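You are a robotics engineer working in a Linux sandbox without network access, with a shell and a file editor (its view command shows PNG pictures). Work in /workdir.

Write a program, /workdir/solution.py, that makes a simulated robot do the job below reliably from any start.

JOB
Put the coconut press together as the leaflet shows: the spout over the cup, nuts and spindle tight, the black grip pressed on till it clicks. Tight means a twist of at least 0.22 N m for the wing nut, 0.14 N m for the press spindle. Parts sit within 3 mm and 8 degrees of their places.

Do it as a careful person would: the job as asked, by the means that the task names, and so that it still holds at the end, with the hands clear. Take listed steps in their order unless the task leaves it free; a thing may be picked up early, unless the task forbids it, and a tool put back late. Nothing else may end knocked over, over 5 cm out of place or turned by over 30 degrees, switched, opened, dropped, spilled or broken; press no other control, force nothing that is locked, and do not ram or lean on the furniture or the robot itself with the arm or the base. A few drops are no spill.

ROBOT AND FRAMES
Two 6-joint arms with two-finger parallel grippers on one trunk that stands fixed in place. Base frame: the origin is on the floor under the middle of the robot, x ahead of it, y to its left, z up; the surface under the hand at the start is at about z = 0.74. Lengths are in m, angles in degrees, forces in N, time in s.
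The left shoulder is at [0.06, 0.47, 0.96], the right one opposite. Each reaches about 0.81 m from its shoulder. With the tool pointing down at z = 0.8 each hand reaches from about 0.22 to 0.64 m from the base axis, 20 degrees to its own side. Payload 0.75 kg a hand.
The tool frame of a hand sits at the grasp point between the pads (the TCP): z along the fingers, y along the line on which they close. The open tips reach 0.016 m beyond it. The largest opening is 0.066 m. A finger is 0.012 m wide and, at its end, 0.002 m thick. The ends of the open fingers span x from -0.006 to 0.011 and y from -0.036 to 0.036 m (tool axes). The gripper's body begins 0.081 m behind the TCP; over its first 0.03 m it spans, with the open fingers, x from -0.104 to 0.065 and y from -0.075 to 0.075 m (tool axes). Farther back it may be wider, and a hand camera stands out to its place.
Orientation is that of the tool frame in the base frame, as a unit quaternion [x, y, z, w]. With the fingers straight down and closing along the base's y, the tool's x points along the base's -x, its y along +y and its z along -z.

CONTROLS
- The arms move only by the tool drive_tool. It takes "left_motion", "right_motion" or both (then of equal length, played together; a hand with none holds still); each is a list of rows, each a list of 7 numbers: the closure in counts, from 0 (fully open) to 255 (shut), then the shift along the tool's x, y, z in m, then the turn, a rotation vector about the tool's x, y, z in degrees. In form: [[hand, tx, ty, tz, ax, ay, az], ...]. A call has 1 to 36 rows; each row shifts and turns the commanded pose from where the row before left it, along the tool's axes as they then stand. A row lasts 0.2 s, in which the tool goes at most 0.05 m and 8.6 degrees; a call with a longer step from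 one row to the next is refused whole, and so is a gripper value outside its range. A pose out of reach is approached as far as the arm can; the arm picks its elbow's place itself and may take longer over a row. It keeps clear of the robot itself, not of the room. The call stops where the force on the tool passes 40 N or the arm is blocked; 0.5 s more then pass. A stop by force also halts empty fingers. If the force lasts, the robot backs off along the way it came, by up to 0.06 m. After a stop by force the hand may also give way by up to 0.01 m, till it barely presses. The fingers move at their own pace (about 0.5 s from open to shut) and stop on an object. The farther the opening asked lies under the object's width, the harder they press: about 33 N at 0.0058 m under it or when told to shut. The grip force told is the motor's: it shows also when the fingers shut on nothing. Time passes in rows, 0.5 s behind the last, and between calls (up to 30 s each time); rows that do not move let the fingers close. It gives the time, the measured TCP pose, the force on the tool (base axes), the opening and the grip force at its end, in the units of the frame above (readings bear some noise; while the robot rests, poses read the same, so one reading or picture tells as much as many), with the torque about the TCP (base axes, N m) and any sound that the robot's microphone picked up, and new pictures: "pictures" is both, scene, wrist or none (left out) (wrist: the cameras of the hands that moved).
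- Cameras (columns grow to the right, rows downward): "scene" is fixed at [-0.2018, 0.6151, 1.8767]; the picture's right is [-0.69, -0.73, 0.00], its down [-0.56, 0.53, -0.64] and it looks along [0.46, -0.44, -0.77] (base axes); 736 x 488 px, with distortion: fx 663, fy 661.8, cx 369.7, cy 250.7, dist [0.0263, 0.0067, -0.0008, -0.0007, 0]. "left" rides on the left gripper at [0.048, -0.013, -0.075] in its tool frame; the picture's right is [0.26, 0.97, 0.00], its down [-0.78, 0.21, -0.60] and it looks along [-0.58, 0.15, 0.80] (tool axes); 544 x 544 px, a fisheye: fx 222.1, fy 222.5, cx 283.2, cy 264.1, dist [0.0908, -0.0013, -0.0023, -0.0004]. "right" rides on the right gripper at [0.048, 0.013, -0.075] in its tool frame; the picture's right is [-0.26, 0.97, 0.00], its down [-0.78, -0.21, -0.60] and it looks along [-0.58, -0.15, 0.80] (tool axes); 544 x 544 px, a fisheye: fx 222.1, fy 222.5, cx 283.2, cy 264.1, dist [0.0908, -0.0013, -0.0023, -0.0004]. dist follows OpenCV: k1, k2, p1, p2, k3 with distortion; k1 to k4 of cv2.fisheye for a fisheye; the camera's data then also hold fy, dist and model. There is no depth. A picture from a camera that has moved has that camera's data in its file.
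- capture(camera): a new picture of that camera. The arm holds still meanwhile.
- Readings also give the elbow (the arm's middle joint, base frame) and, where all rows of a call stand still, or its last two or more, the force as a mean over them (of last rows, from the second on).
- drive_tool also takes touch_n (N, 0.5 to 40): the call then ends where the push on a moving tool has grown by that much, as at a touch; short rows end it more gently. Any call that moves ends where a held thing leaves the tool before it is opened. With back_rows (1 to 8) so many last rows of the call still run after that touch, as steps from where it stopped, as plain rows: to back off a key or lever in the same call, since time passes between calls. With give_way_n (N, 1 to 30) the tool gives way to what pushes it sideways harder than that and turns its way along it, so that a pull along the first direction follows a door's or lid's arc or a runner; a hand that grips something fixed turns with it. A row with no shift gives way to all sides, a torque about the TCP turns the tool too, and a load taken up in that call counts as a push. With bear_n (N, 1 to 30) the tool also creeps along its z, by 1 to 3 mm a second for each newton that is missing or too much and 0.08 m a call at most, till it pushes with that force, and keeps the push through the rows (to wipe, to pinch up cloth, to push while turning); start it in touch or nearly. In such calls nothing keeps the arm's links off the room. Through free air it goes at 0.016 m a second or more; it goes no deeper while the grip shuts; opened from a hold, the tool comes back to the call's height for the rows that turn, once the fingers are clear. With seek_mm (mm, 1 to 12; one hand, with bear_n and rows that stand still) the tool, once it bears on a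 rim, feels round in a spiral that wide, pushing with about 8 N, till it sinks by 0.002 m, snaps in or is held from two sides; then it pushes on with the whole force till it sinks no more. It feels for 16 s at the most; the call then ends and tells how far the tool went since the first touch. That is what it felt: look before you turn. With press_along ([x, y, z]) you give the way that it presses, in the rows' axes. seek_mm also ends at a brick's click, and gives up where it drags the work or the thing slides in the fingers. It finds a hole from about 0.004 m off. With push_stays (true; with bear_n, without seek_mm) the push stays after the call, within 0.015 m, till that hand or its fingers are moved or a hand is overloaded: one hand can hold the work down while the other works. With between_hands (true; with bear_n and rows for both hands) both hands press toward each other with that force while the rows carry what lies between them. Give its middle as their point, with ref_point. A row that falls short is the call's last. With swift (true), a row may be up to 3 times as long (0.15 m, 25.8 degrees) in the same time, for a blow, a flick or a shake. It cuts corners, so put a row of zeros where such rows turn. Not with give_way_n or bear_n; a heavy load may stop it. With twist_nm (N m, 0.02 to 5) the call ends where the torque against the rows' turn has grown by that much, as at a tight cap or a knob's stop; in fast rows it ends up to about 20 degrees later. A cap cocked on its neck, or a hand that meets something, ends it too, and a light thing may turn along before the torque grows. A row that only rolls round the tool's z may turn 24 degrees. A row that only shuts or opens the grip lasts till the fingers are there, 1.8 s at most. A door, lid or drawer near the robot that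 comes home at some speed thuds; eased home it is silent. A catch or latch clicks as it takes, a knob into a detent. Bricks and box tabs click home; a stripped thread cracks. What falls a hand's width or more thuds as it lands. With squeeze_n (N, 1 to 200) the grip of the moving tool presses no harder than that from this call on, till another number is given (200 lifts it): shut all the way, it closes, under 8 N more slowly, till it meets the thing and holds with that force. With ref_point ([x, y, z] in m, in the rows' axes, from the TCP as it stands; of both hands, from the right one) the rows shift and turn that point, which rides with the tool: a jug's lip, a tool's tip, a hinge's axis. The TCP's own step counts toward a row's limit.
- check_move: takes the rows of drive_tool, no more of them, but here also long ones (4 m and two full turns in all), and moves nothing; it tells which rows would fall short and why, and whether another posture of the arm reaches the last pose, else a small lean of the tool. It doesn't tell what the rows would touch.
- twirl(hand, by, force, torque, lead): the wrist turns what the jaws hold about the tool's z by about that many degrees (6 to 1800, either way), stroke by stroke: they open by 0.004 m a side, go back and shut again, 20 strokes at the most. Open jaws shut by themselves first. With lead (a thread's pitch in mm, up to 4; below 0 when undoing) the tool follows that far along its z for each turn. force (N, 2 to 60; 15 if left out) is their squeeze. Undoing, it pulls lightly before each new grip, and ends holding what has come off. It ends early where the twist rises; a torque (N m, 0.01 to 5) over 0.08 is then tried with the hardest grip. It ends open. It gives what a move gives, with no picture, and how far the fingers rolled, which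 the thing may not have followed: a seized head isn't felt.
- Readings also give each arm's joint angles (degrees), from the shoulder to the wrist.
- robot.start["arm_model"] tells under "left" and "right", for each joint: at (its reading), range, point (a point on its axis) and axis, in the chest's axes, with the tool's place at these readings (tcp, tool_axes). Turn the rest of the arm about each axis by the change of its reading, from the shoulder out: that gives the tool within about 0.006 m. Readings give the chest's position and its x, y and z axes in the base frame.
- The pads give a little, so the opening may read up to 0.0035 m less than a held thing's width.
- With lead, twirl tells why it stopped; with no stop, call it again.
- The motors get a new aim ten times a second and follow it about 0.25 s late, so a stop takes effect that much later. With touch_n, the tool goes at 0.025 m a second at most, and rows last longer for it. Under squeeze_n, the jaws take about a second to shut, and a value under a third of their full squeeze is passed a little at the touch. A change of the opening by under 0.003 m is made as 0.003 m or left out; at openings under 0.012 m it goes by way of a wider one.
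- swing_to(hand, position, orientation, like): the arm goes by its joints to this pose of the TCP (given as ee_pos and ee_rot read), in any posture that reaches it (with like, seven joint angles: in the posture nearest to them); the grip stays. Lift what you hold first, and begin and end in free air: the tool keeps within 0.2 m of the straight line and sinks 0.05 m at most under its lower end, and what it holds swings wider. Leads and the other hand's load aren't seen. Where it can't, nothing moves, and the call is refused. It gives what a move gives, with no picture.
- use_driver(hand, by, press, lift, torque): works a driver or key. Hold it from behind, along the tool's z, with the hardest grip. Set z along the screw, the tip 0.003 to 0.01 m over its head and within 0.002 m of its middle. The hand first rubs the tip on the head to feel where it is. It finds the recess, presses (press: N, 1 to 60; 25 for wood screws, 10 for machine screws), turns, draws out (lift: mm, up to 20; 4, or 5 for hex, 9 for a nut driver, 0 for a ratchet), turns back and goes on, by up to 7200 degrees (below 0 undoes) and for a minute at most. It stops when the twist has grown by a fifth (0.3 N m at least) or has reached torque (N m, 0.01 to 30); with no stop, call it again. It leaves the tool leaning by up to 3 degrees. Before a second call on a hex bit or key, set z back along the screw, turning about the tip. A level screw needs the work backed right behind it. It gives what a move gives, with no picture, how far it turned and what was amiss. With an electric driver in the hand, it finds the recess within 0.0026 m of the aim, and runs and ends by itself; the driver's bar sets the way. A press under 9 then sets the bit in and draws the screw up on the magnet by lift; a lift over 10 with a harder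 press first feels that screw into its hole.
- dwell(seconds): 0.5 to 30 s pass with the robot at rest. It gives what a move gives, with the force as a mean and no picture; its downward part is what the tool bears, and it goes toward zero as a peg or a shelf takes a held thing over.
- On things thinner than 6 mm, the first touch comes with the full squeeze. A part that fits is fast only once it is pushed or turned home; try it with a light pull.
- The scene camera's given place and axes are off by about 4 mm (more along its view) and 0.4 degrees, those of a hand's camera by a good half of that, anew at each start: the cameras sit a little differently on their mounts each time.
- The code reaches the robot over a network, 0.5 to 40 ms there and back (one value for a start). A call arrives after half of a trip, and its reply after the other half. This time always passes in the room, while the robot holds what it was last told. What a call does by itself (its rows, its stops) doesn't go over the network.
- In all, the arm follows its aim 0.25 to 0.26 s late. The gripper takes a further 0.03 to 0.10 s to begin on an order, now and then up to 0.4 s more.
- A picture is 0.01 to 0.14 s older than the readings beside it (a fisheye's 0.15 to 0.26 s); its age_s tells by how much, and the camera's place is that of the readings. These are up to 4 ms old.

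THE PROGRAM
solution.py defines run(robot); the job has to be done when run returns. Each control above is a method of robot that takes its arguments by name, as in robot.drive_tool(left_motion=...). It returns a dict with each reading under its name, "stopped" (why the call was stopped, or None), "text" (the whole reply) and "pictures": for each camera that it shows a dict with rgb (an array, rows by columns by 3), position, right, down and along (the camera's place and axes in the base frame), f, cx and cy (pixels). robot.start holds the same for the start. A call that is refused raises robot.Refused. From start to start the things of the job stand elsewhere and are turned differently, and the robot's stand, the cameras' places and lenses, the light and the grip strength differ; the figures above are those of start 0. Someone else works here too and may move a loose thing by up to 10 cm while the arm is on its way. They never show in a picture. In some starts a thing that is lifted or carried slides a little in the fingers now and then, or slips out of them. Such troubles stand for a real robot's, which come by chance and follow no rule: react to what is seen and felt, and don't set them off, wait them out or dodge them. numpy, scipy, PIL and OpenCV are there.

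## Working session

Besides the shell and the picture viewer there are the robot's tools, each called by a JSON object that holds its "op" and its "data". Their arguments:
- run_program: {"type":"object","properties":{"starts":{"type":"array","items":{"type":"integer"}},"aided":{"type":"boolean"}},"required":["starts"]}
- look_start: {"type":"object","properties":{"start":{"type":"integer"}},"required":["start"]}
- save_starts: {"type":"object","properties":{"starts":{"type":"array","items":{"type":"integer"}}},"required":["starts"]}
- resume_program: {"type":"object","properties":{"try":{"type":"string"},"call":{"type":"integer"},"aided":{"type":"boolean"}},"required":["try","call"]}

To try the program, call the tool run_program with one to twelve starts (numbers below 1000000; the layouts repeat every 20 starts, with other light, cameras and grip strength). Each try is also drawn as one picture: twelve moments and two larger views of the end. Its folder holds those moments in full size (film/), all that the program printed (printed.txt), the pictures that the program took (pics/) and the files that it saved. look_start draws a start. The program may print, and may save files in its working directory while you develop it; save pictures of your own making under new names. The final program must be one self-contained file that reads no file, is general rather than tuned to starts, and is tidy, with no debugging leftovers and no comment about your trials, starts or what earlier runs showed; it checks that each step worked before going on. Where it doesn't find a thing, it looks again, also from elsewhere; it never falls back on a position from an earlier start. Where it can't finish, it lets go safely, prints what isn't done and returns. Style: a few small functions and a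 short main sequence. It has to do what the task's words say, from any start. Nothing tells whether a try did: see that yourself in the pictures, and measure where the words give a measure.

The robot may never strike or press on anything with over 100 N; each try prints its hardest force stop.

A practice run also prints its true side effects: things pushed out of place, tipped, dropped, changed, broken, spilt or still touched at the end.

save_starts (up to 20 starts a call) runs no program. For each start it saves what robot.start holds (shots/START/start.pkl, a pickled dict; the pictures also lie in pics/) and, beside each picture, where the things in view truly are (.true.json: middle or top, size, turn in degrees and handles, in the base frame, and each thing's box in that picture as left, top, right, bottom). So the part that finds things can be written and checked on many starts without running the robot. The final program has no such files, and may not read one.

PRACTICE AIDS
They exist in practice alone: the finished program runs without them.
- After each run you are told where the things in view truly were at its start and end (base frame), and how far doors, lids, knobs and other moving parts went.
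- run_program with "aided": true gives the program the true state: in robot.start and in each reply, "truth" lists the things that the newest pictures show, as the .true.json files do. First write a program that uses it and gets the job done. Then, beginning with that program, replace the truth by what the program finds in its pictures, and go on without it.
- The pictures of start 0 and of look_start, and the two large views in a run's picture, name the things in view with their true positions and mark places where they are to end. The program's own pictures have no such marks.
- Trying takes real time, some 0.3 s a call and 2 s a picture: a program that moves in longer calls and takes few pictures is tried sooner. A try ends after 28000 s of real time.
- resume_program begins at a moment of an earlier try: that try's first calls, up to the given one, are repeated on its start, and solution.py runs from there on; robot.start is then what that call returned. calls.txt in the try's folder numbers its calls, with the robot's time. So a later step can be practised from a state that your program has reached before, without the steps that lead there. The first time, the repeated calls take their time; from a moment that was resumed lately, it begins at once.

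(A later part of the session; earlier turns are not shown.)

```bash
cd /workdir; cat p/c_shapes.py p/d_world.py
```

```text
from b_vision import *
# ---------------------------------------------------------------- the things' shapes

def finger_outline(gap):
    shape = Shape(1.2 * MM)
    corners = MM * np.array([(8.8, 0.12, 16.4), (-1.1, 0.12, 16.4), (8.8, 1.76, 16.4), (-1.1, 1.76, 16.4),
                             (13.5, 3.2, -8.8), (13.9, 12.45, -8.8), (-24.2, 6.44, -48), (-24.2, 12, -48)])
    for side in (1, -1):
        shape.hull((corners + Y * gap / 2) * [1, side, 1], DARK, [(0, 1), (0, 2), (0, 4), (2, 5), (1, 6)])
    return shape


def finger_bulk(gap):
    shape = Shape()
    blade = [(9.7, -0.7, 17), (-2, -0.7, 17), (9.7, 2.6, 17), (-2, 2.6, 17),
             (20, 5, -34), (20, 25, -34), (-26, 5.6, -50), (-26, 14, -50)]
    knuckle = [(x, y, z) for y in (5.5, 25) for x, z in ((19, -33), (25, -44), (26, -56), (-24, -50), (-24, -75), (24, -75))]
    for side in (1, -1):
        for part in (blade, knuckle):
            shape.hull((np.array(part) * MM + Y * gap / 2) * [1, side, 1])
    return shape


def frame_shape():
    shape = Shape(0.003)
    corners = np.array([[-1, -1], [1, -1], [1, 1], [-1, 1], [-1, -1]]) * [0.0997, 0.0897]
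    for a, b in zip(corners, corners[1:]):
        shape.line([*a, 0.008], [*b, 0.008], RED)
    shape.circle(0.028, 0.0705, LIGHT, at=(0, 0.03)).lathe([(0, 0.0705), (0.028, 0.0705), (0.029, 0)], (0, 0.03))
    shape.step = 0.0015
    for x in (-0.0753, 0.0753):
        at = (x, 0.03)
        shape.circle(0.0116, 0.013, UNRED, at=at).circle(0.007, 0.1335, LIGHT, at=at).circle(0.00315, 0.204, LIGHT, at=at)
        shape.wall(0.007, 0.013, 0.007, 0.1335, ANY, 0.5, at).wall(0.004, 0.1335, 0.004, 0.202, ANY, 0.5, at)
        shape.lathe([(0, 0.204), (0.00315, 0.204), (0.004, 0.202), (0.004, 0.1335), (0.007, 0.1335), (0.007, 0)], at)
    shape.circle(0.026, 0.0145, DARK, at=(0, -0.054), facing=-1).circle(0.028, 0.0145, LIGHT, at=(0, -0.054), facing=1)
    shape.step = 0.003
    return shape


def tray_shape(kind):
    shape, points, tangents = Shape(0.005), [], []
    arc = (np.arange(7) + 0.5) / 7 * np.pi / 2
    for quarter in range(4):
        u, v = (0.114, 0.149) if quarter % 2 == 0 else (0.149, 0.114)
        t, axes = np.arange(0.0025 - v, v, 0.005), turn(Z * quarter * np.pi / 2)
        points += [np.c_[u + 0.018 + 0 * t, t, 0.014 + 0 * t] @ axes.T,
                   np.c_[u + 0.018 * np.cos(arc), v + 0.018 * np.sin(arc), 0.014 + 0 * arc] @ axes.T]
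        tangents += [np.tile(Y, (len(t), 1)) @ axes.T, np.c_[-np.sin(arc), np.cos(arc), 0 * arc] @ axes.T]
    shape.tubes.append((np.vstack(points), np.vstack(tangents), 0.003, kind, 1))
    return shape


def vessel(outer, inner, height, floor, step):
    shape = Shape(step).circle(outer, height, LIGHT).circle(inner, height, DARK).circle(inner, floor, ANY, 0.5)
    shape.wall(outer, 0, outer, height, ANY, 0.7).circle(outer, 0.0005, ANY, 0.7)
    return shape.lathe([(outer, 0), (outer, height), (inner, height), (inner, floor), (0, floor)])


def strainer_shape():
    shape = Shape(0.002).circle(0.0266, 0.024, LIGHT).circle(0.0243, 0.024, DARK)
    shape.circle(0.0194, 0.0156, DARK).circle(0.0194, 0.003, LIGHT, 0.5)
    return shape.lathe(MM * np.array([(21, 0), (21, 15), (26.6, 24), (24.3, 24), (19.4, 15.6), (19.4, 3), (0, 3)]))


def pan_shape():
    shape = Shape(0.003).circle(0.052, 0.028, LIGHT).circle(0.0497, 0.028, DARK)
    shape.circle(0.0383, 0.0127, ANY, 0.5).circle(0.0515, 0.0103, ANY, 0.5)
    spout = np.linspace((0, -0.053, 0.0146), (0, -0.075, 0.0118), 12)
    shape.tubes += [(spout, np.tile(-Y * side, (12, 1)), 0.0035, ANY, 1.5) for side in (1, -1)]
    shape.line((-0.0025, -0.0766, 0.0138), (0.0025, -0.0766, 0.0138), ANY)
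    return shape.lathe(MM * np.array([(0, 10.3), (51.5, 10.3), (52, 28), (49.7, 28), (49.5, 12.3), (0, 12.3)]))


def plunger_shape():
    shape = Shape(0.002).circle(0.032, 0.006, LIGHT).circle(0.0085, 0.038, ANY).circle(0.0085, 0.006, ANY)
    shape.wall(0.0085, 0.006, 0.0085, 0.038, ANY)
    return shape.lathe(MM * np.array([(32, 0), (32, 6), (8.5, 6), (8.5, 38), (0, 38)]))


def spacer_shape():
    shape = Shape(0.0015).circle(0.0093, 0.04, ANY).circle(0.0046, 0.0394, DARK).circle(0.0093, 0, DARK)
    shape.wall(0.0093, 0, 0.0093, 0.04, DARK)
    return shape.lathe(MM * np.array([(9.3, 0), (9.3, 40), (6, 40), (4.6, 39.4)]))


def bar_shape():
    shape = Shape(0.003)
    corners = np.array([[-1, -1], [1, -1], [1, 1], [-1, 1], [-1, -1]]) * [0.094, 0.015]
    for a, b in zip(corners, corners[1:]):
        shape.line([*a, 0.014], [*b, 0.014], ANY)
    shape.step = 0.0015
    for x, radius in ((-0.075, 0.00465), (0, 0.0065), (0.075, 0.00465)):
        shape.circle(radius, 0.014, DARK, at=(x, 0))
    shape.step = 0.003
    return shape.box((-0.094, -0.015, 0), (0.094, 0.015, 0.014))


def washer_shape():
    shape = Shape(0.0015).circle(0.0125, 0.004, UNBLUE, facing=-1).circle(0.0125, 0, UNBLUE, facing=1)
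    shape.circle(0.0044, 0.004, BLUE, facing=-1)
    return shape.lathe([(0.0125, 0), (0.0125, 0.004), (0.0044, 0.004)])


def nut_shape():
    shape = Shape(0.001).circle(0.0083, 0.0117, LIGHT).circle(0.0044, 0.0117, DARK)
    for side in (1, -1):
        crest = [(6.2, -1.7, 11.7), (10.5, -1.7, 21.7), (19.4, -1.7, 22), (19.4, 1.7, 22), (10.5, 1.7, 21.7), (6.2, 1.7, 11.7)]
        keel = [(8, 1.7, 2), (8, -1.7, 2), (19.4, 1.7, 14), (19.4, -1.7, 14)]
        corners = MM * np.array(crest + keel) * [side, side, 1]
        for a, b in zip(corners[:5], corners[1:6]):
            shape.line(a, b, ANY)
        shape.hull(corners)
    return shape.lathe([(0.009, 0), (0.0083, 0.0117), (0.0044, 0.0117)])


def spindle_shape():
    shape = Shape(0.0015).circle(0.0146, 0.047, UNBLUE, facing=-1).circle(0.0146, 0.028, UNBLUE, facing=1)
    shape.circle(0.0034, 0.06, ANY).circle(0.0048, 0.0493, ANY).circle(0.0132, 0.0493, ANY, 0.5, facing=1)
    shape.wall(0.0146, 0.028, 0.0146, 0.047, UNBLUE).wall(0.0048, 0.0493, 0.0048, 0.058, ANY)
    return shape.lathe(MM * np.array([(14.6, 28), (14.6, 47), (13.2, 49.3), (4.8, 49.3), (4.8, 58.5), (3.4, 60), (0, 60)]))


def star_shape():
    def outline(a, z):
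        radius = 0.0246 - 0.0019 * np.cos(6 * a)
        return np.c_[radius * np.cos(a), radius * np.sin(a), z + 0 * a]

    shape, a = Shape(0.002), (np.arange(78) + 0.5) / 78 * 2 * np.pi
    for z, facing in ((0.0265, -1), (0.0158, 1)):
        shape.fixed.append((outline(a, z), unit(outline(a + 1e-4, z) - outline(a, z)), DARK, 1, facing))
    return shape.lathe(MM * np.array([(10, 0), (10, 16), (20, 16), (20, 26.5), (0, 26.5)]))


from c_shapes import *
# ---------------------------------------------------------------- what is known

class Belief:
    """One Kalman filter over all corrections: the errors of the arms' readings and of the things' poses."""

    def __init__(self):
        self.x, self.P = np.zeros(0), np.zeros((0, 0))

    def add(self, sigma):
        self.x, self.P = np.r_[self.x, 0 * sigma], block_diag(self.P, np.diag(sigma ** 2))
        return np.arange(len(self.x) - len(sigma), len(self.x))

    def fade(self, slots, keep, sigma):
        """Forgets all but the share keep of what is known about these numbers."""
        self.x[slots] *= keep
        self.P[slots] *= keep
        self.P[:, slots] *= keep
        self.P[slots, slots] += (1 - keep ** 2) * sigma ** 2

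    def predict(self, function, slots):
        """The pose that the function gives, how it changes with each correction, and its covariance."""
        T, slope = function(), np.zeros((6, len(self.x)))
        for i in slots:
            self.x[i] += 1e-6
            slope[:, i] = between(T, function()) / 1e-6
            self.x[i] -= 1e-6
        return T, slope, slope @ self.P @ slope.T + np.diag(spread(0.15, 0.05) ** 2)

    def learn(self, slope, before, change, after):
        """Takes in that a predicted pose has turned out changed, its covariance shrinking from before to after."""
        gain = self.P @ slope.T @ inv(before)
        self.x += gain @ change
        self.P -= gain @ (before - after) @ gain.T
        self.P = (self.P + self.P.T) / 2


class Thing:
    """Something that stands on the table, or rides on another thing or on a hand."""

    def __init__(self, belief, name, shape):
        self.belief, self.name, self.shape = belief, name, shape
        self.own, self.parent, self.rest = belief.add(np.zeros(6)), None, None

    def put(self, parent, rest, sigma):
        self.parent, self.rest = parent, rest
        self.belief.fade(self.own, 0.0, sigma)

    def loosen(self, sigma):
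        """Allows for the thing having been pushed since it was last seen."""
        self.belief.P[self.own, self.own] += sigma ** 2

    def local(self):
        return nudge(self.rest, self.belief.x[self.own])

    def pose(self):
        return self.parent.pose() @ self.local() if self.parent else self.local()

    def slots(self):
        return set(self.own) | (self.parent.slots() if self.parent else set())


def standing(mm, deg):
    """How unsure the pose of a thing is that stands level at a known height."""
    return np.array([mm * MM, mm * MM, 0.3 * MM, 0.05 * DEG, 0.05 * DEG, deg * DEG])


# ---------------------------------------------------------------- an arm

OPEN = 0.0659
PLAY = np.radians([0.15, 0.75, 0.3, 0.25, 0.35, 0.2])
LOCAL_ERROR = spread(0.7, 0.25)
STIFFNESS = np.array([1.25, 1.25, 1.5, 1.2, 2.0, 0.15]) / DEG
ROW = spread(1000, 1)


class Arm:
    """Moves the true tool to poses, making up for the errors of the readings and for the joints' friction."""

    def __init__(self, robot, side, belief):
        self.robot, self.side, self.belief = robot, side, belief
        self.shoulder = np.add(robot.start["chest position"], robot.start["arm_model"][side]["point"][1])
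        self.joint_slots = belief.add(np.radians([2, 2, 2, 2, 2, 2, 1, 1, 1]))
        self.stand_slots, self.local_slots = belief.add(spread(2, 0.3)), belief.add(LOCAL_ERROR)
        self.closure, self.q = 0, None
        self.take_in(robot.start)
        self.aim, self.lag = self.q.copy(), np.zeros(6)
        self.camera = Thing(belief, side + " camera", None)
        pic = robot.start["pictures"][side]
        axes = Rotation.from_matrix(np.array([pic["right"], pic["down"], pic["along"]]).T).as_matrix()
        self.camera.put(self, inv(self.read) @ pose(pic["position"], axes), spread(2.5, 0.25))

    def take_in(self, reply):
        self.reply, self.gap = reply, reply[self.side + "_finger_gap"]
        self.read = pose(reply[self.side + "_ee_pos"], Rotation.from_quat(reply[self.side + "_ee_rot"]).as_matrix())
        self.q = joints_for(self.shoulder, self.read)

    def slots(self):
        return {*self.joint_slots, *self.stand_slots, *self.local_slots}

    def joint_errors(self, q):
        """Each joint's offset, and the sag of the three that bear weight."""
        e = self.belief.x[self.joint_slots]
        hand = np.sin(q[1] + q[2] + q[4])
        fore = np.sin(q[1] + q[2]) + 0.5 * hand
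        return e[:6] + [0, e[6] * (np.sin(q[1] + BEND) + 0.6 * fore), e[7] * fore, 0, e[8] * hand, 0]

    def stand(self):
        return nudge(pose(self.shoulder), self.belief.x[self.stand_slots])

    def pose(self):
        return nudge(self.stand() @ tool_at(0, self.q + self.joint_errors(self.q)), self.belief.x[self.local_slots])

    def reading_for(self, T):
        true = joints_for(0, inv(self.stand()) @ T @ inv(nudge(np.eye(4), self.belief.x[self.local_slots])))
        return true - self.joint_errors(true - self.joint_errors(true))

    def reaches(self, T, bent=0.0):
        q = self.reading_for(T)
        return bool(np.all(q > LOWEST) and np.all(q < HIGHEST) and q[2] > bent)

    def call(self, tool, **arguments):
        self.take_in(getattr(self.robot, tool)(**arguments))
        stopped = self.reply["stopped"] or ("out of reach" in self.reply["text"] and "it fell short")
        if stopped or tool != "drive_tool":
            self.aim, self.lag = self.q.copy(), np.zeros(6)
        return stopped

    def drive(self, steps, pictures="none", **options):
        rows = [[self.closure, *map(float, step)] for step in steps]
        return self.call("drive_tool", **{self.side + "_motion": rows}, pictures=pictures, **options)

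    def follow(self, path, **options):
        """Plays a path of joint angles; where a joint turns back, its command first crosses the friction's play."""
        steps, last = [], self.q
        for q in path:
            lag = np.clip(self.lag + (q - last) / (0.02 * DEG), -1, 1)
            aim = self.aim + q - last + (lag - self.lag) * PLAY
            steps.append(between(tool_at(0, self.aim), tool_at(0, aim)) / ROW)
            self.aim, self.lag, last = aim, lag, q
        for first in range(0, len(steps), 34):
            stopped = self.drive(steps[first:first + 34] + [np.zeros(6)], **options)
            if stopped:
                return stopped
        self.lag = np.clip(self.lag + (last - self.q) / PLAY, -1, 1)

    def line(self, start, end, pace):
        """Joint angles along a straight line, eased at both ends, in rows of at most pace."""
        A, B = tool_at(self.shoulder, start), tool_at(self.shoulder, end)
        turning = max(abs(end - start)[5], norm(between(A, B)[3:])) + 0.3 * abs(end - start)[3]
        count = int(1.6 * max(norm(B[:3, 3] - A[:3, 3]) / pace, turning / (min(6.5, 400 * pace) * DEG))) + 2
        path = []
        for share in (1 - np.cos(np.pi * np.arange(1, count + 1) / count)) / 2:
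            q = start + share * (end - start)
            straight = pose(A[:3, 3] + share * (B[:3, 3] - A[:3, 3]), tool_at(0, q)[:3, :3])
            path.append(q + wrapped(joints_for(self.shoulder, straight) - q))
        return path

    def lines_through(self, poses, pace):
        way = between(self.pose(), poses[-1])
        self.belief.fade(self.local_slots, np.exp(-norm(way[:3]) / 0.4 - norm(way[3:]) / 3), LOCAL_ERROR)
        if not all(self.reaches(T) for T in poses):
            raise Trouble(f"the {self.side} hand cannot reach {poses[-1][:3, 3].round(3)}")
        stops = [self.q] + [self.reading_for(T) for T in poses]
        return [q for start, end in zip(stops, stops[1:]) for q in self.line(start, end, pace)]

    def glide(self, goal, pace=0.035, **options):
        """One straight move; tells why it was stopped, if it was."""
        return self.follow(self.lines_through([goal], pace), **options)

    def spring(self, q, force):
        """By how much the joints' commands have to lie beyond q for the tool to push with a force."""
        return point_slope(q, np.zeros(3)).T @ force / STIFFNESS

    def relax(self, offset):
        """Takes the command back to where it lay from the readings before the hand began to push."""
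        aims = [tool_at(0, q) for q in np.linspace(self.aim, self.q + offset, 7)]
        self.aim, self.lag = self.q + offset, np.zeros(6)
        self.drive([between(A, B) / ROW for A, B in zip(aims, aims[1:])])

    def move(self, goal, pace=0.035):
        stopped = self.glide(goal, pace)
        if stopped:
            raise Trouble(f"the {self.side} hand was stopped: {stopped}")

    def settle(self, goal, across=0.001, along=0.002, tip=0.0, passes=6):
        """Corrects what friction has left, till the point tip beyond the TCP is that near its goal."""
        point = np.array([0, 0, tip])
        for _ in range(passes):
            miss, step = apply(goal, point) - apply(self.pose(), point), self.reading_for(goal) - self.q
            if norm(miss[:2]) < across and abs(miss[2]) < along and abs(step[3:]).max() < 1.0 * DEG:
                return True
            step[3:] *= abs(step[3:]) > 0.7 * DEG
            slope = point_slope(self.q, point)
            miss -= slope[:, 3:] @ step[3:]
            step[:3] = np.linalg.solve(slope[:, :3], miss)
            level = np.linalg.solve(slope[:2, [0, 2]], miss[:2])
            if abs(miss[2] - slope[2, [0, 2]] @ level) < 0.7 * along:
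                step[:3] = level[0], 0, level[1]
            self.follow([self.q + share * step for share in (0.5, 0.85, 1)])
        return False

    def open_to(self, gap):
        self.closure = int(np.clip(255 * (1 - gap / OPEN), 0, 255))
        self.drive([np.zeros(6)])

    def shut(self, force=200):
        self.closure = 255
        self.drive([np.zeros(6)] * 3, squeeze_n=force)


# ---------------------------------------------------------------- looking

class Look:
    """A new picture of a hand's camera, and the fitting of things to it."""

    def __init__(self, arm, things):
        arm.drive([np.zeros(6)], pictures="wrist")
        self.arm, self.camera, self.things, self.belief = arm, arm.camera, things, arm.belief
        self.view = View(arm.reply["pictures"][arm.side])

    def expect(self, thing):
        return self.belief.predict(lambda: inv(self.camera.pose()) @ thing.pose(), self.camera.slots() | thing.slots())

    def in_the_way(self, thing):
        """The fingers and the other things as the camera has them, and what rides on the thing itself."""
        eye = inv(self.camera.pose())
        known = [other for other in self.things if other is not thing and other.rest is not None]
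        others = [(other.shape, eye @ other.pose()) for other in known if other.parent is not thing]
        return ([(finger_bulk(self.arm.gap), inv(self.camera.local()))] + others,
                [(other.shape, other.local()) for other in known if other.parent is thing])

    def find_fingers(self):
        guess, slope, cov = self.expect(self.arm)
        fit = Fit(self.view, finger_outline(self.arm.gap), guess, cov)
        if fit.score > 0.4:
            self.belief.learn(slope, cov, between(guess, fit.T), fit.cov)

    def sees(self, thing, least=0.45, start=None):
        """Whether the thing shows where it is thought to be; if so, the belief learns from it."""
        guess, slope, cov = self.expect(thing)
        self.fit = Fit(self.view, thing.shape, guess, cov, *self.in_the_way(thing), start)
        if self.fit.score >= least:
            self.belief.learn(slope, cov, between(guess, self.fit.T), self.fit.cov)
        return self.fit.score >= least

    def search(self, thing, foot, region, yaws, cell, tries=5):
        """Fits of the thing at its likeliest places in a region, the best first."""
        fits, eye, hiding = [], inv(self.camera.pose()), self.in_the_way(thing)
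        for _, place in likely_places(self.view, inv(eye), thing.shape, foot, region, yaws, cell)[:tries]:
            cov = self.belief.predict(lambda: inv(self.camera.pose()) @ place, self.camera.slots())[2]
            cov[[0, 1, 5]] = cov[:, [0, 1, 5]] = 0
            fits.append(Fit(self.view, thing.shape, eye @ place, cov + np.diag(standing(1500 * cell, 4) ** 2), *hiding))
            fits[-1].place = flat(*(inv(eye) @ fits[-1].T)[:2, 3], foot, yaw_of(inv(eye) @ fits[-1].T))
        return sorted(fits, key=Fit.merit, reverse=True)

    def adopt(self, thing, fit):
        """Takes in a fit that may lie far from where the thing was thought to be."""
        guess, slope, cov = self.expect(thing)
        fit = Fit(self.view, thing.shape, guess, cov, *self.in_the_way(thing), fit.T)
        self.belief.learn(slope, cov, between(guess, fit.T), cov)
        return self.sees(thing, start=fit.T)
```

```bash
cd /workdir; cat p/e_plan.py p/f_bench.py p/g_frame.py
```

```text
from d_world import *
# ---------------------------------------------------------------- the parts

POST, PEDESTAL, RING = 0.0753, flat(0, 0.03), flat(0, -0.054)
TIP = 0.0164


class Part(Thing):
    """A loose part, measured in mm: how it lies ready and how it is held."""

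    def __init__(self, arm, name, shape, foot, width, top, depth, period=0, rim=0, shift=3, squeeze=200):
        super().__init__(arm.belief, name, shape)
        self.arm, self.period, self.squeeze, self.skin = arm, period * DEG, squeeze, shape.skin()
        self.foot, self.width, self.top, self.depth = TABLE + foot * MM, width * MM, top * MM, depth * MM
        self.rim, self.shift = rim * MM, shift * MM
        self.radius = norm(self.skin[:, :2], axis=1).max()

    def grip(self, yaw, lean, side):
        """The tool's pose in the part's axes."""
        middle = pointing((0, side * self.rim, self.top - self.depth / 2), 0, lean)
        return flat(yaw=yaw) @ middle @ pose((-self.shift, 0, self.depth / 2 - TIP))

    def likenesses(self):
        """The turns after which the part is the same."""
        return np.arange(0, 2 * np.pi - 1e-6, self.period or 15 * DEG)


# ---------------------------------------------------------------- choosing poses

def hand_boxes(gap):
    g = gap / 2 / MM
    finger = [(-8, g, -8, 11, g + 8, 17), (-18, g + 2, -34, 17, g + 20, -8), (-27, g + 5, -81, 24, g + 27, -34)]
    mirrored = [(x0, -y1, z0, x1, -y0, z1) for x0, y0, z0, x1, y1, z1 in finger]
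    body = [(-35, -76, -110, 20, 76, -81), (15, -25, -95, 66, 25, -68), (-120, -25, -142, -30, 25, -92)]
    return MM * np.reshape(finger + mirrored + body, (-1, 2, 3))


def clearance(T, boxes, points):
    Q = apply(inv(T), points)
    Q = Q[norm(Q - [-0.02, 0, -0.06], axis=1) < 0.16][:, None]
    outside = np.maximum(0, np.maximum(boxes[:, 0] - Q, Q - boxes[:, 1]))
    return np.sqrt((outside ** 2).sum(2).min(initial=1.0))


def strain(arm, T):
    """How near a pose is to the arm's limits."""
    q = arm.reading_for(T)
    margin = np.minimum(q - LOWEST, HIGHEST - q) / DEG
    return np.inf if margin.min() < 4 else np.sum((np.maximum(0, [0, 0, 26, 0, 0, 20] - margin) / 10) ** 2)


def hardship(arm, poses, gap, points):
    """What speaks against a way through tool poses: the arm's limits, a leaning hand and things near it."""
    cost = max(strain(arm, T) for T in poses) + (tilt_of(poses[-1]) / (15 * DEG)) ** 2
    if cost == np.inf:
        return cost
    boxes = hand_boxes(gap)
    between_poses = [pose(A[:3, 3] + share * (B[:3, 3] - A[:3, 3]), B[:3, :3])
                     for A, B in zip(poses, poses[1:]) for share in (0.35, 0.7)]
    room = min(clearance(T, boxes, points) for T in poses + between_poses)
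    return cost + (max(0, 0.018 - room) / 0.004) ** 2 + 1000 * (room < 0.002)


def drawn_in(arm, T):
    """The pose, shifted toward the shoulder as far as it takes to reach it with ease."""
    for _ in range(40):
        if arm.reaches(T, 40 * DEG):
            break
        T = pose(-0.005 * unit((T[:3, 3] - arm.shoulder) * [1, 1, 0])) @ T
    return T


def at_height(T, z):
    return raised(T, z - T[2, 3])


def travel(arm, goal, z):
    """Goes up to the height z, across and down to the goal."""
    for T in (arm.pose(), goal):
        if T[2, 3] < z - 0.01:
            arm.move(drawn_in(arm, at_height(T, z)))
    arm.move(goal)


def overview(arm, point, height, swivel=0.0):
    """A tool pose whose camera has a point of the table in the clear part of its picture."""
    way = np.asarray(point[:2]) - arm.shoulder[:2]
    short = max(0, norm(way) - 0.44)
    camera = pointing((*point[:2], TABLE), np.arctan2(way[1], way[0]), np.arctan2(short, height))
    return drawn_in(arm, camera @ flat(yaw=swivel) @ pose((-0.048, 0, 0.075 - np.hypot(short, height))))


from e_plan import *
# ---------------------------------------------------------------- finding things

HIGH = 1.02


class Bench:
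    """The two arms and all that they work on."""

    def __init__(self, robot):
        belief = Belief()
        self.left, self.right = left, right = Arm(robot, "left", belief), Arm(robot, "right", belief)
        self.frame, self.trays = Thing(belief, "frame", frame_shape()), {}
        self.frame.skin = self.frame.shape.skin()
        self.pan = Part(left, "drip pan", pan_shape(), 3, 2.3, 28, 9, period=360, rim=50.9)
        self.basket = Part(left, "basket", vessel(0.036, 0.0336, 0.07, 0.048, 0.003), 3, 2.4, 70, 14, rim=34.8)
        self.plunger = Part(left, "plunger", plunger_shape(), 3, 17, 38, 16)
        self.strainer = Part(left, "strainer", strainer_shape(), 3, 53.2, 24, 7, squeeze=15)
        self.cup = Part(left, "cup", vessel(0.0246, 0.0223, 0.042, 0.003, 0.002), 3, 49.2, 42, 18, squeeze=15)
        self.bar = Part(right, "cross bar", bar_shape(), 3, 30, 14, 11, period=180)
        self.star = Part(right, "star grip", star_shape(), 3, 47, 29, 15, period=60)
        self.spindle = Part(right, "spindle", spindle_shape(), 6, 29.2, 49, 17, shift=1)
        self.spacers = [Part(right, "spacer", spacer_shape(), 3, 18.6, 40, 16) for _ in range(2)]
        self.washers = [Part(right, "washer", washer_shape(), 15, 26, 4, 6.5) for _ in range(2)]
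        self.nuts = [Part(right, "wing nut", nut_shape(), 3, 39.5, 22, 12, period=180, shift=1) for _ in range(2)]
        self.parts = [self.pan, self.basket, self.plunger, self.strainer, self.cup, self.bar, self.star,
                      self.spindle, *self.spacers, *self.washers, *self.nuts]

    def look(self, arm):
        return Look(arm, [self.frame] + self.parts)

    def obstacles(self, but=None):
        known = [thing for thing in [self.frame] + self.parts if thing.rest is not None and thing is not but]
        return np.vstack([apply(thing.pose(), thing.skin) for thing in known])

    def outward(self, arm):
        return 1 if arm is self.left else -1

    def park(self, arm):
        travel(arm, pointing((0.36, 0.38 * self.outward(arm), HIGH)), HIGH)

    def find_frame(self, arm, middle=(0.45, -0.05)):
        """Finds the frame anew; this also shows how far off the arm's readings are."""
        for swivel, shift in ((0, 0), (50, 0.05), (-50, -0.05), (90, 0)):
            travel(arm, overview(arm, np.add(middle, (0, shift)), 0.37, swivel * DEG), HIGH)
            look = self.look(arm)
            look.find_fingers()
            region = [(middle[0] - 0.17, middle[0] + 0.17), (middle[1] - 0.2, middle[1] + 0.2)]
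            fit = look.search(self.frame, TABLE, region, np.radians(np.arange(0, 360, 6)), 0.004, 8)[0]
            if fit.merit() > 0.48:
                if self.frame.rest is None or norm(between(self.frame.pose(), fit.place)[:3]) > 0.06:
                    self.frame.put(None, fit.place, standing(50, 20))
                if look.adopt(self.frame, fit):
                    return
        raise Trouble("the frame is not to be seen")

    def find_tray(self, arm):
        side = self.outward(arm)
        for swivel, y in ((0, 0.32), (40, 0.26), (-40, 0.38)):
            travel(arm, overview(arm, (0.46, side * y), 0.35, swivel * DEG), HIGH)
            score, place = likely_places(self.look(arm).view, arm.camera.pose(), tray_shape(ANY), TABLE,
                                         [(0.33, 0.56), sorted((side * 0.12, side * 0.52))],
                                         np.radians(np.arange(-120, -60, 2)), 0.004)[0]
            if score > 0.55:
                self.trays[arm] = place
                return
        raise Trouble(f"the {arm.side} tray is not to be seen")

    def survey(self, arm, wanted=None):
        """Finds all of the arm's parts that still lie about; looks from other places till the wanted one shows."""
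        loose = [part for part in self.parts if part.arm is arm and part.parent is None]
        for part in loose:
            part.rest = None
        middle = self.trays[arm][:2, 3]
        for swivel, shift, reach in ((0, 0.0, 0.16), (45, 0.07, 0.26), (-45, -0.05, 0.26), (90, 0.03, 0.26)):
            travel(arm, overview(arm, middle + (shift, 0), 0.31, swivel * DEG), 0.96)
            look = self.look(arm)
            for part in loose:
                if part.rest is None:
                    self.spot(look, part, [(middle[0] - reach, middle[0] + reach), (middle[1] + 0.03 - reach, middle[1] - 0.03 + reach)])
            if all(part.rest is not None for part in ([wanted] if wanted else loose)):
                return
        if wanted:
            raise Trouble(f"the {wanted.name} is not to be seen")

    def spot(self, look, part, region):
        """Searches a region for a part, leaving out the places that other things take."""
        step = 3 * DEG if part.radius > 0.08 else 10 * DEG
        taken = [apply(other.pose(), other.skin) for other in [self.frame] + self.parts if other.rest is not None]
        for fit in look.search(part, part.foot, region, np.arange(0, part.period or step, step), 0.0015, 6):
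            free = all(norm(points[:, :2] - fit.place[:2, 3], axis=1).min() > 0.012 for points in taken)
            print("     spot", part.name, fit.place[:2, 3] * 1e3, "%.2f" % fit.merit(), free)  # debug
            if fit.merit() > 0.42 and free:
                part.put(None, fit.place, standing(6, 6))
                return True
        return False


from f_bench import *
# ---------------------------------------------------------------- drawing the frame within reach

def gap_between_trays(bench):
    """The free strip of table: its two sides, and where the trays begin."""
    left, right = (apply(bench.trays[arm], tray_shape(ANY).tubes[0][0]) for arm in (bench.left, bench.right))
    return right[right[:, 0] < 0.5, 1].max() + 0.003, left[left[:, 0] < 0.5, 1].min() - 0.003, min(left[:, 0].min(), right[:, 0].min())


def work_place(bench):
    """Where the frame is to stand so that the right arm reaches over its posts and the left one its pedestal."""
    low, high, near = gap_between_trays(bench)

    def cost(T):
        corners = apply(T, [(x, y, 0) for x in (-0.1, 0.1) for y in (-0.09, 0.09)])
        posts = max(norm(apply(T @ PEDESTAL, (x, 0, 0))[:2] - bench.right.shoulder[:2]) for x in (-POST, POST))
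        pedestal = norm((T @ PEDESTAL)[:2, 3] - bench.left.shoulder[:2])
        excess = [(posts - 0.51) / 0.012, (pedestal - 0.57) / 0.03, (near - 0.03 - corners[:, 0].min()) / 0.02,
                  (low + 0.02 - corners[:, 1].min()) / 0.005, (corners[:, 1].max() + 0.02 - high) / 0.005]
        return np.sum(np.maximum(0, excess) ** 2) + norm(between(bench.frame.pose(), T)[3:]) * 0.1

    return min((flat(x, y, TABLE, yaw * DEG) for x in np.arange(0.32, 0.4, 0.01) for y in np.arange(low, high, 0.005)
                for yaw in range(150, 186, 5)), key=cost)


def frame_path(bench, goal):
    """Poses from where the frame stands to the goal; it turns in the middle of the free strip."""
    low, high, _ = gap_between_trays(bench)
    start = bench.frame.pose()
    turning = wrapped(yaw_of(goal) - yaw_of(start))
    aside = max(0, min(0.152, (high - low) / 2))
    pivot = (goal[0, 3] + 0.015, np.clip(goal[1, 3], low + aside, high - aside))
    if abs(turning) < 15 * DEG:
        return [start, goal]
    shares = np.linspace(0, 1, int(abs(turning) / (15 * DEG)) + 2)
    return [start] + [flat(*pivot, TABLE, yaw_of(start) + share * turning) for share in shares] + [goal]


def way_to_pedestal(bench, arm, hold):
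    grasp = bench.frame.pose() @ hold
    backed = grasp @ pose(-0.075 * Z)
    return [drawn_in(arm, at_height(backed, 0.98)), backed, grasp @ pose(-0.035 * Z), grasp]


def choose_hold(bench, path):
    """The arm and its hold on the pedestal that are best for dragging the frame along the path."""
    posts = apply(bench.frame.pose(), bench.frame.skin[abs(bench.frame.skin[:, 0]) > 0.04])
    options = []
    for arm in (bench.right, bench.left):
        for yaw in np.radians(np.arange(0, 360, 7.5)):
            for lean in np.radians([0, 10, -10, 20, -20, 30, -30, 40, -40]):
                hold = PEDESTAL @ pointing((0, 0, 0.05), yaw, lean) @ pose((-0.003, 0, -0.006))
                cost = max(strain(arm, T @ hold) for T in path)
                if cost < np.inf:
                    cost += hardship(arm, way_to_pedestal(bench, arm, hold), OPEN, posts)
                    options.append((cost + (arm is bench.left), arm, hold))
    return min(options, key=lambda option: option[0], default=(np.inf, None, None))


def drag_frame(bench, arm, hold, path):
    frame = bench.frame
    travel(arm, way_to_pedestal(bench, arm, hold)[0], HIGH)
    for stage in (1, 2):
        frame.loosen(standing(3, 2))
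        if not bench.look(arm).sees(frame):
            return travel(arm, drawn_in(arm, at_height(arm.pose(), HIGH)), HIGH)
        arm.move(way_to_pedestal(bench, arm, hold)[stage], 0.02)
    bench.look(arm).sees(frame)
    arm.settle(way_to_pedestal(bench, arm, hold)[2])
    arm.move(frame.pose() @ hold, 0.012)
    arm.shut()
    report(bench, arm, "holds pedestal")  # debug
    hold, offset = inv(frame.pose()) @ arm.pose(), arm.aim - arm.q
    if arm.gap > 0.05:
        arm.follow(arm.lines_through([T @ hold for T in path[1:]], 0.008))
        report(bench, arm, "dragged", path[-1] @ hold)  # debug
        arm.glide(path[-1] @ hold, 0.004)
        report(bench, arm, "dragged", path[-1] @ hold)  # debug
        arm.relax(offset)
        report(bench, arm, "relaxed", path[-1] @ hold)  # debug
    moved = arm.pose() @ inv(hold)
    frame.put(None, flat(*moved[:2, 3], TABLE, yaw_of(moved)), standing(6, 5))
    arm.open_to(OPEN)
    bench.look(arm).sees(frame)
    report(bench, arm, "opened")  # debug
    for T in way_to_pedestal(bench, arm, hold)[1::-1]:
        arm.move(T, 0.02)


def draw_frame_near(bench):
    goal, known = work_place(bench), {bench.right}
    print("goal", goal[:2, 3], yaw_of(goal) / DEG, gap_between_trays(bench))  # debug
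    for _ in range(5):
        off = between(goal, bench.frame.pose())
        if norm(off[:2]) < 0.012 and abs(off[5]) < 7 * DEG:
            return
        path = frame_path(bench, goal)
        plans = [(*choose_hold(bench, part), part) for part in (path, path[:2])]
        cost, arm, hold, path = plans[0] if plans[0][0] < max(25, plans[1][0] + 5) else plans[1]
        print("drag", [p[0] for p in plans], arm and arm.side, len(path), hold is not None and tilt_of(hold) / DEG)  # debug
        if cost > 1000:
            raise Trouble("the frame's pedestal cannot be reached")
        if arm is bench.left:
            bench.park(bench.right)
        if arm not in known:
            bench.find_frame(arm, bench.frame.pose()[:2, 3])
            known.add(arm)
        drag_frame(bench, arm, hold, path)
        bench.frame.loosen(standing(3, 2))
        if not bench.look(arm).sees(bench.frame):
            bench.find_frame(arm, bench.frame.pose()[:2, 3])
        report(bench, arm, "after drag")  # debug
        if arm is bench.left:
            bench.park(arm)
    raise Trouble("the frame does not come within reach")
```

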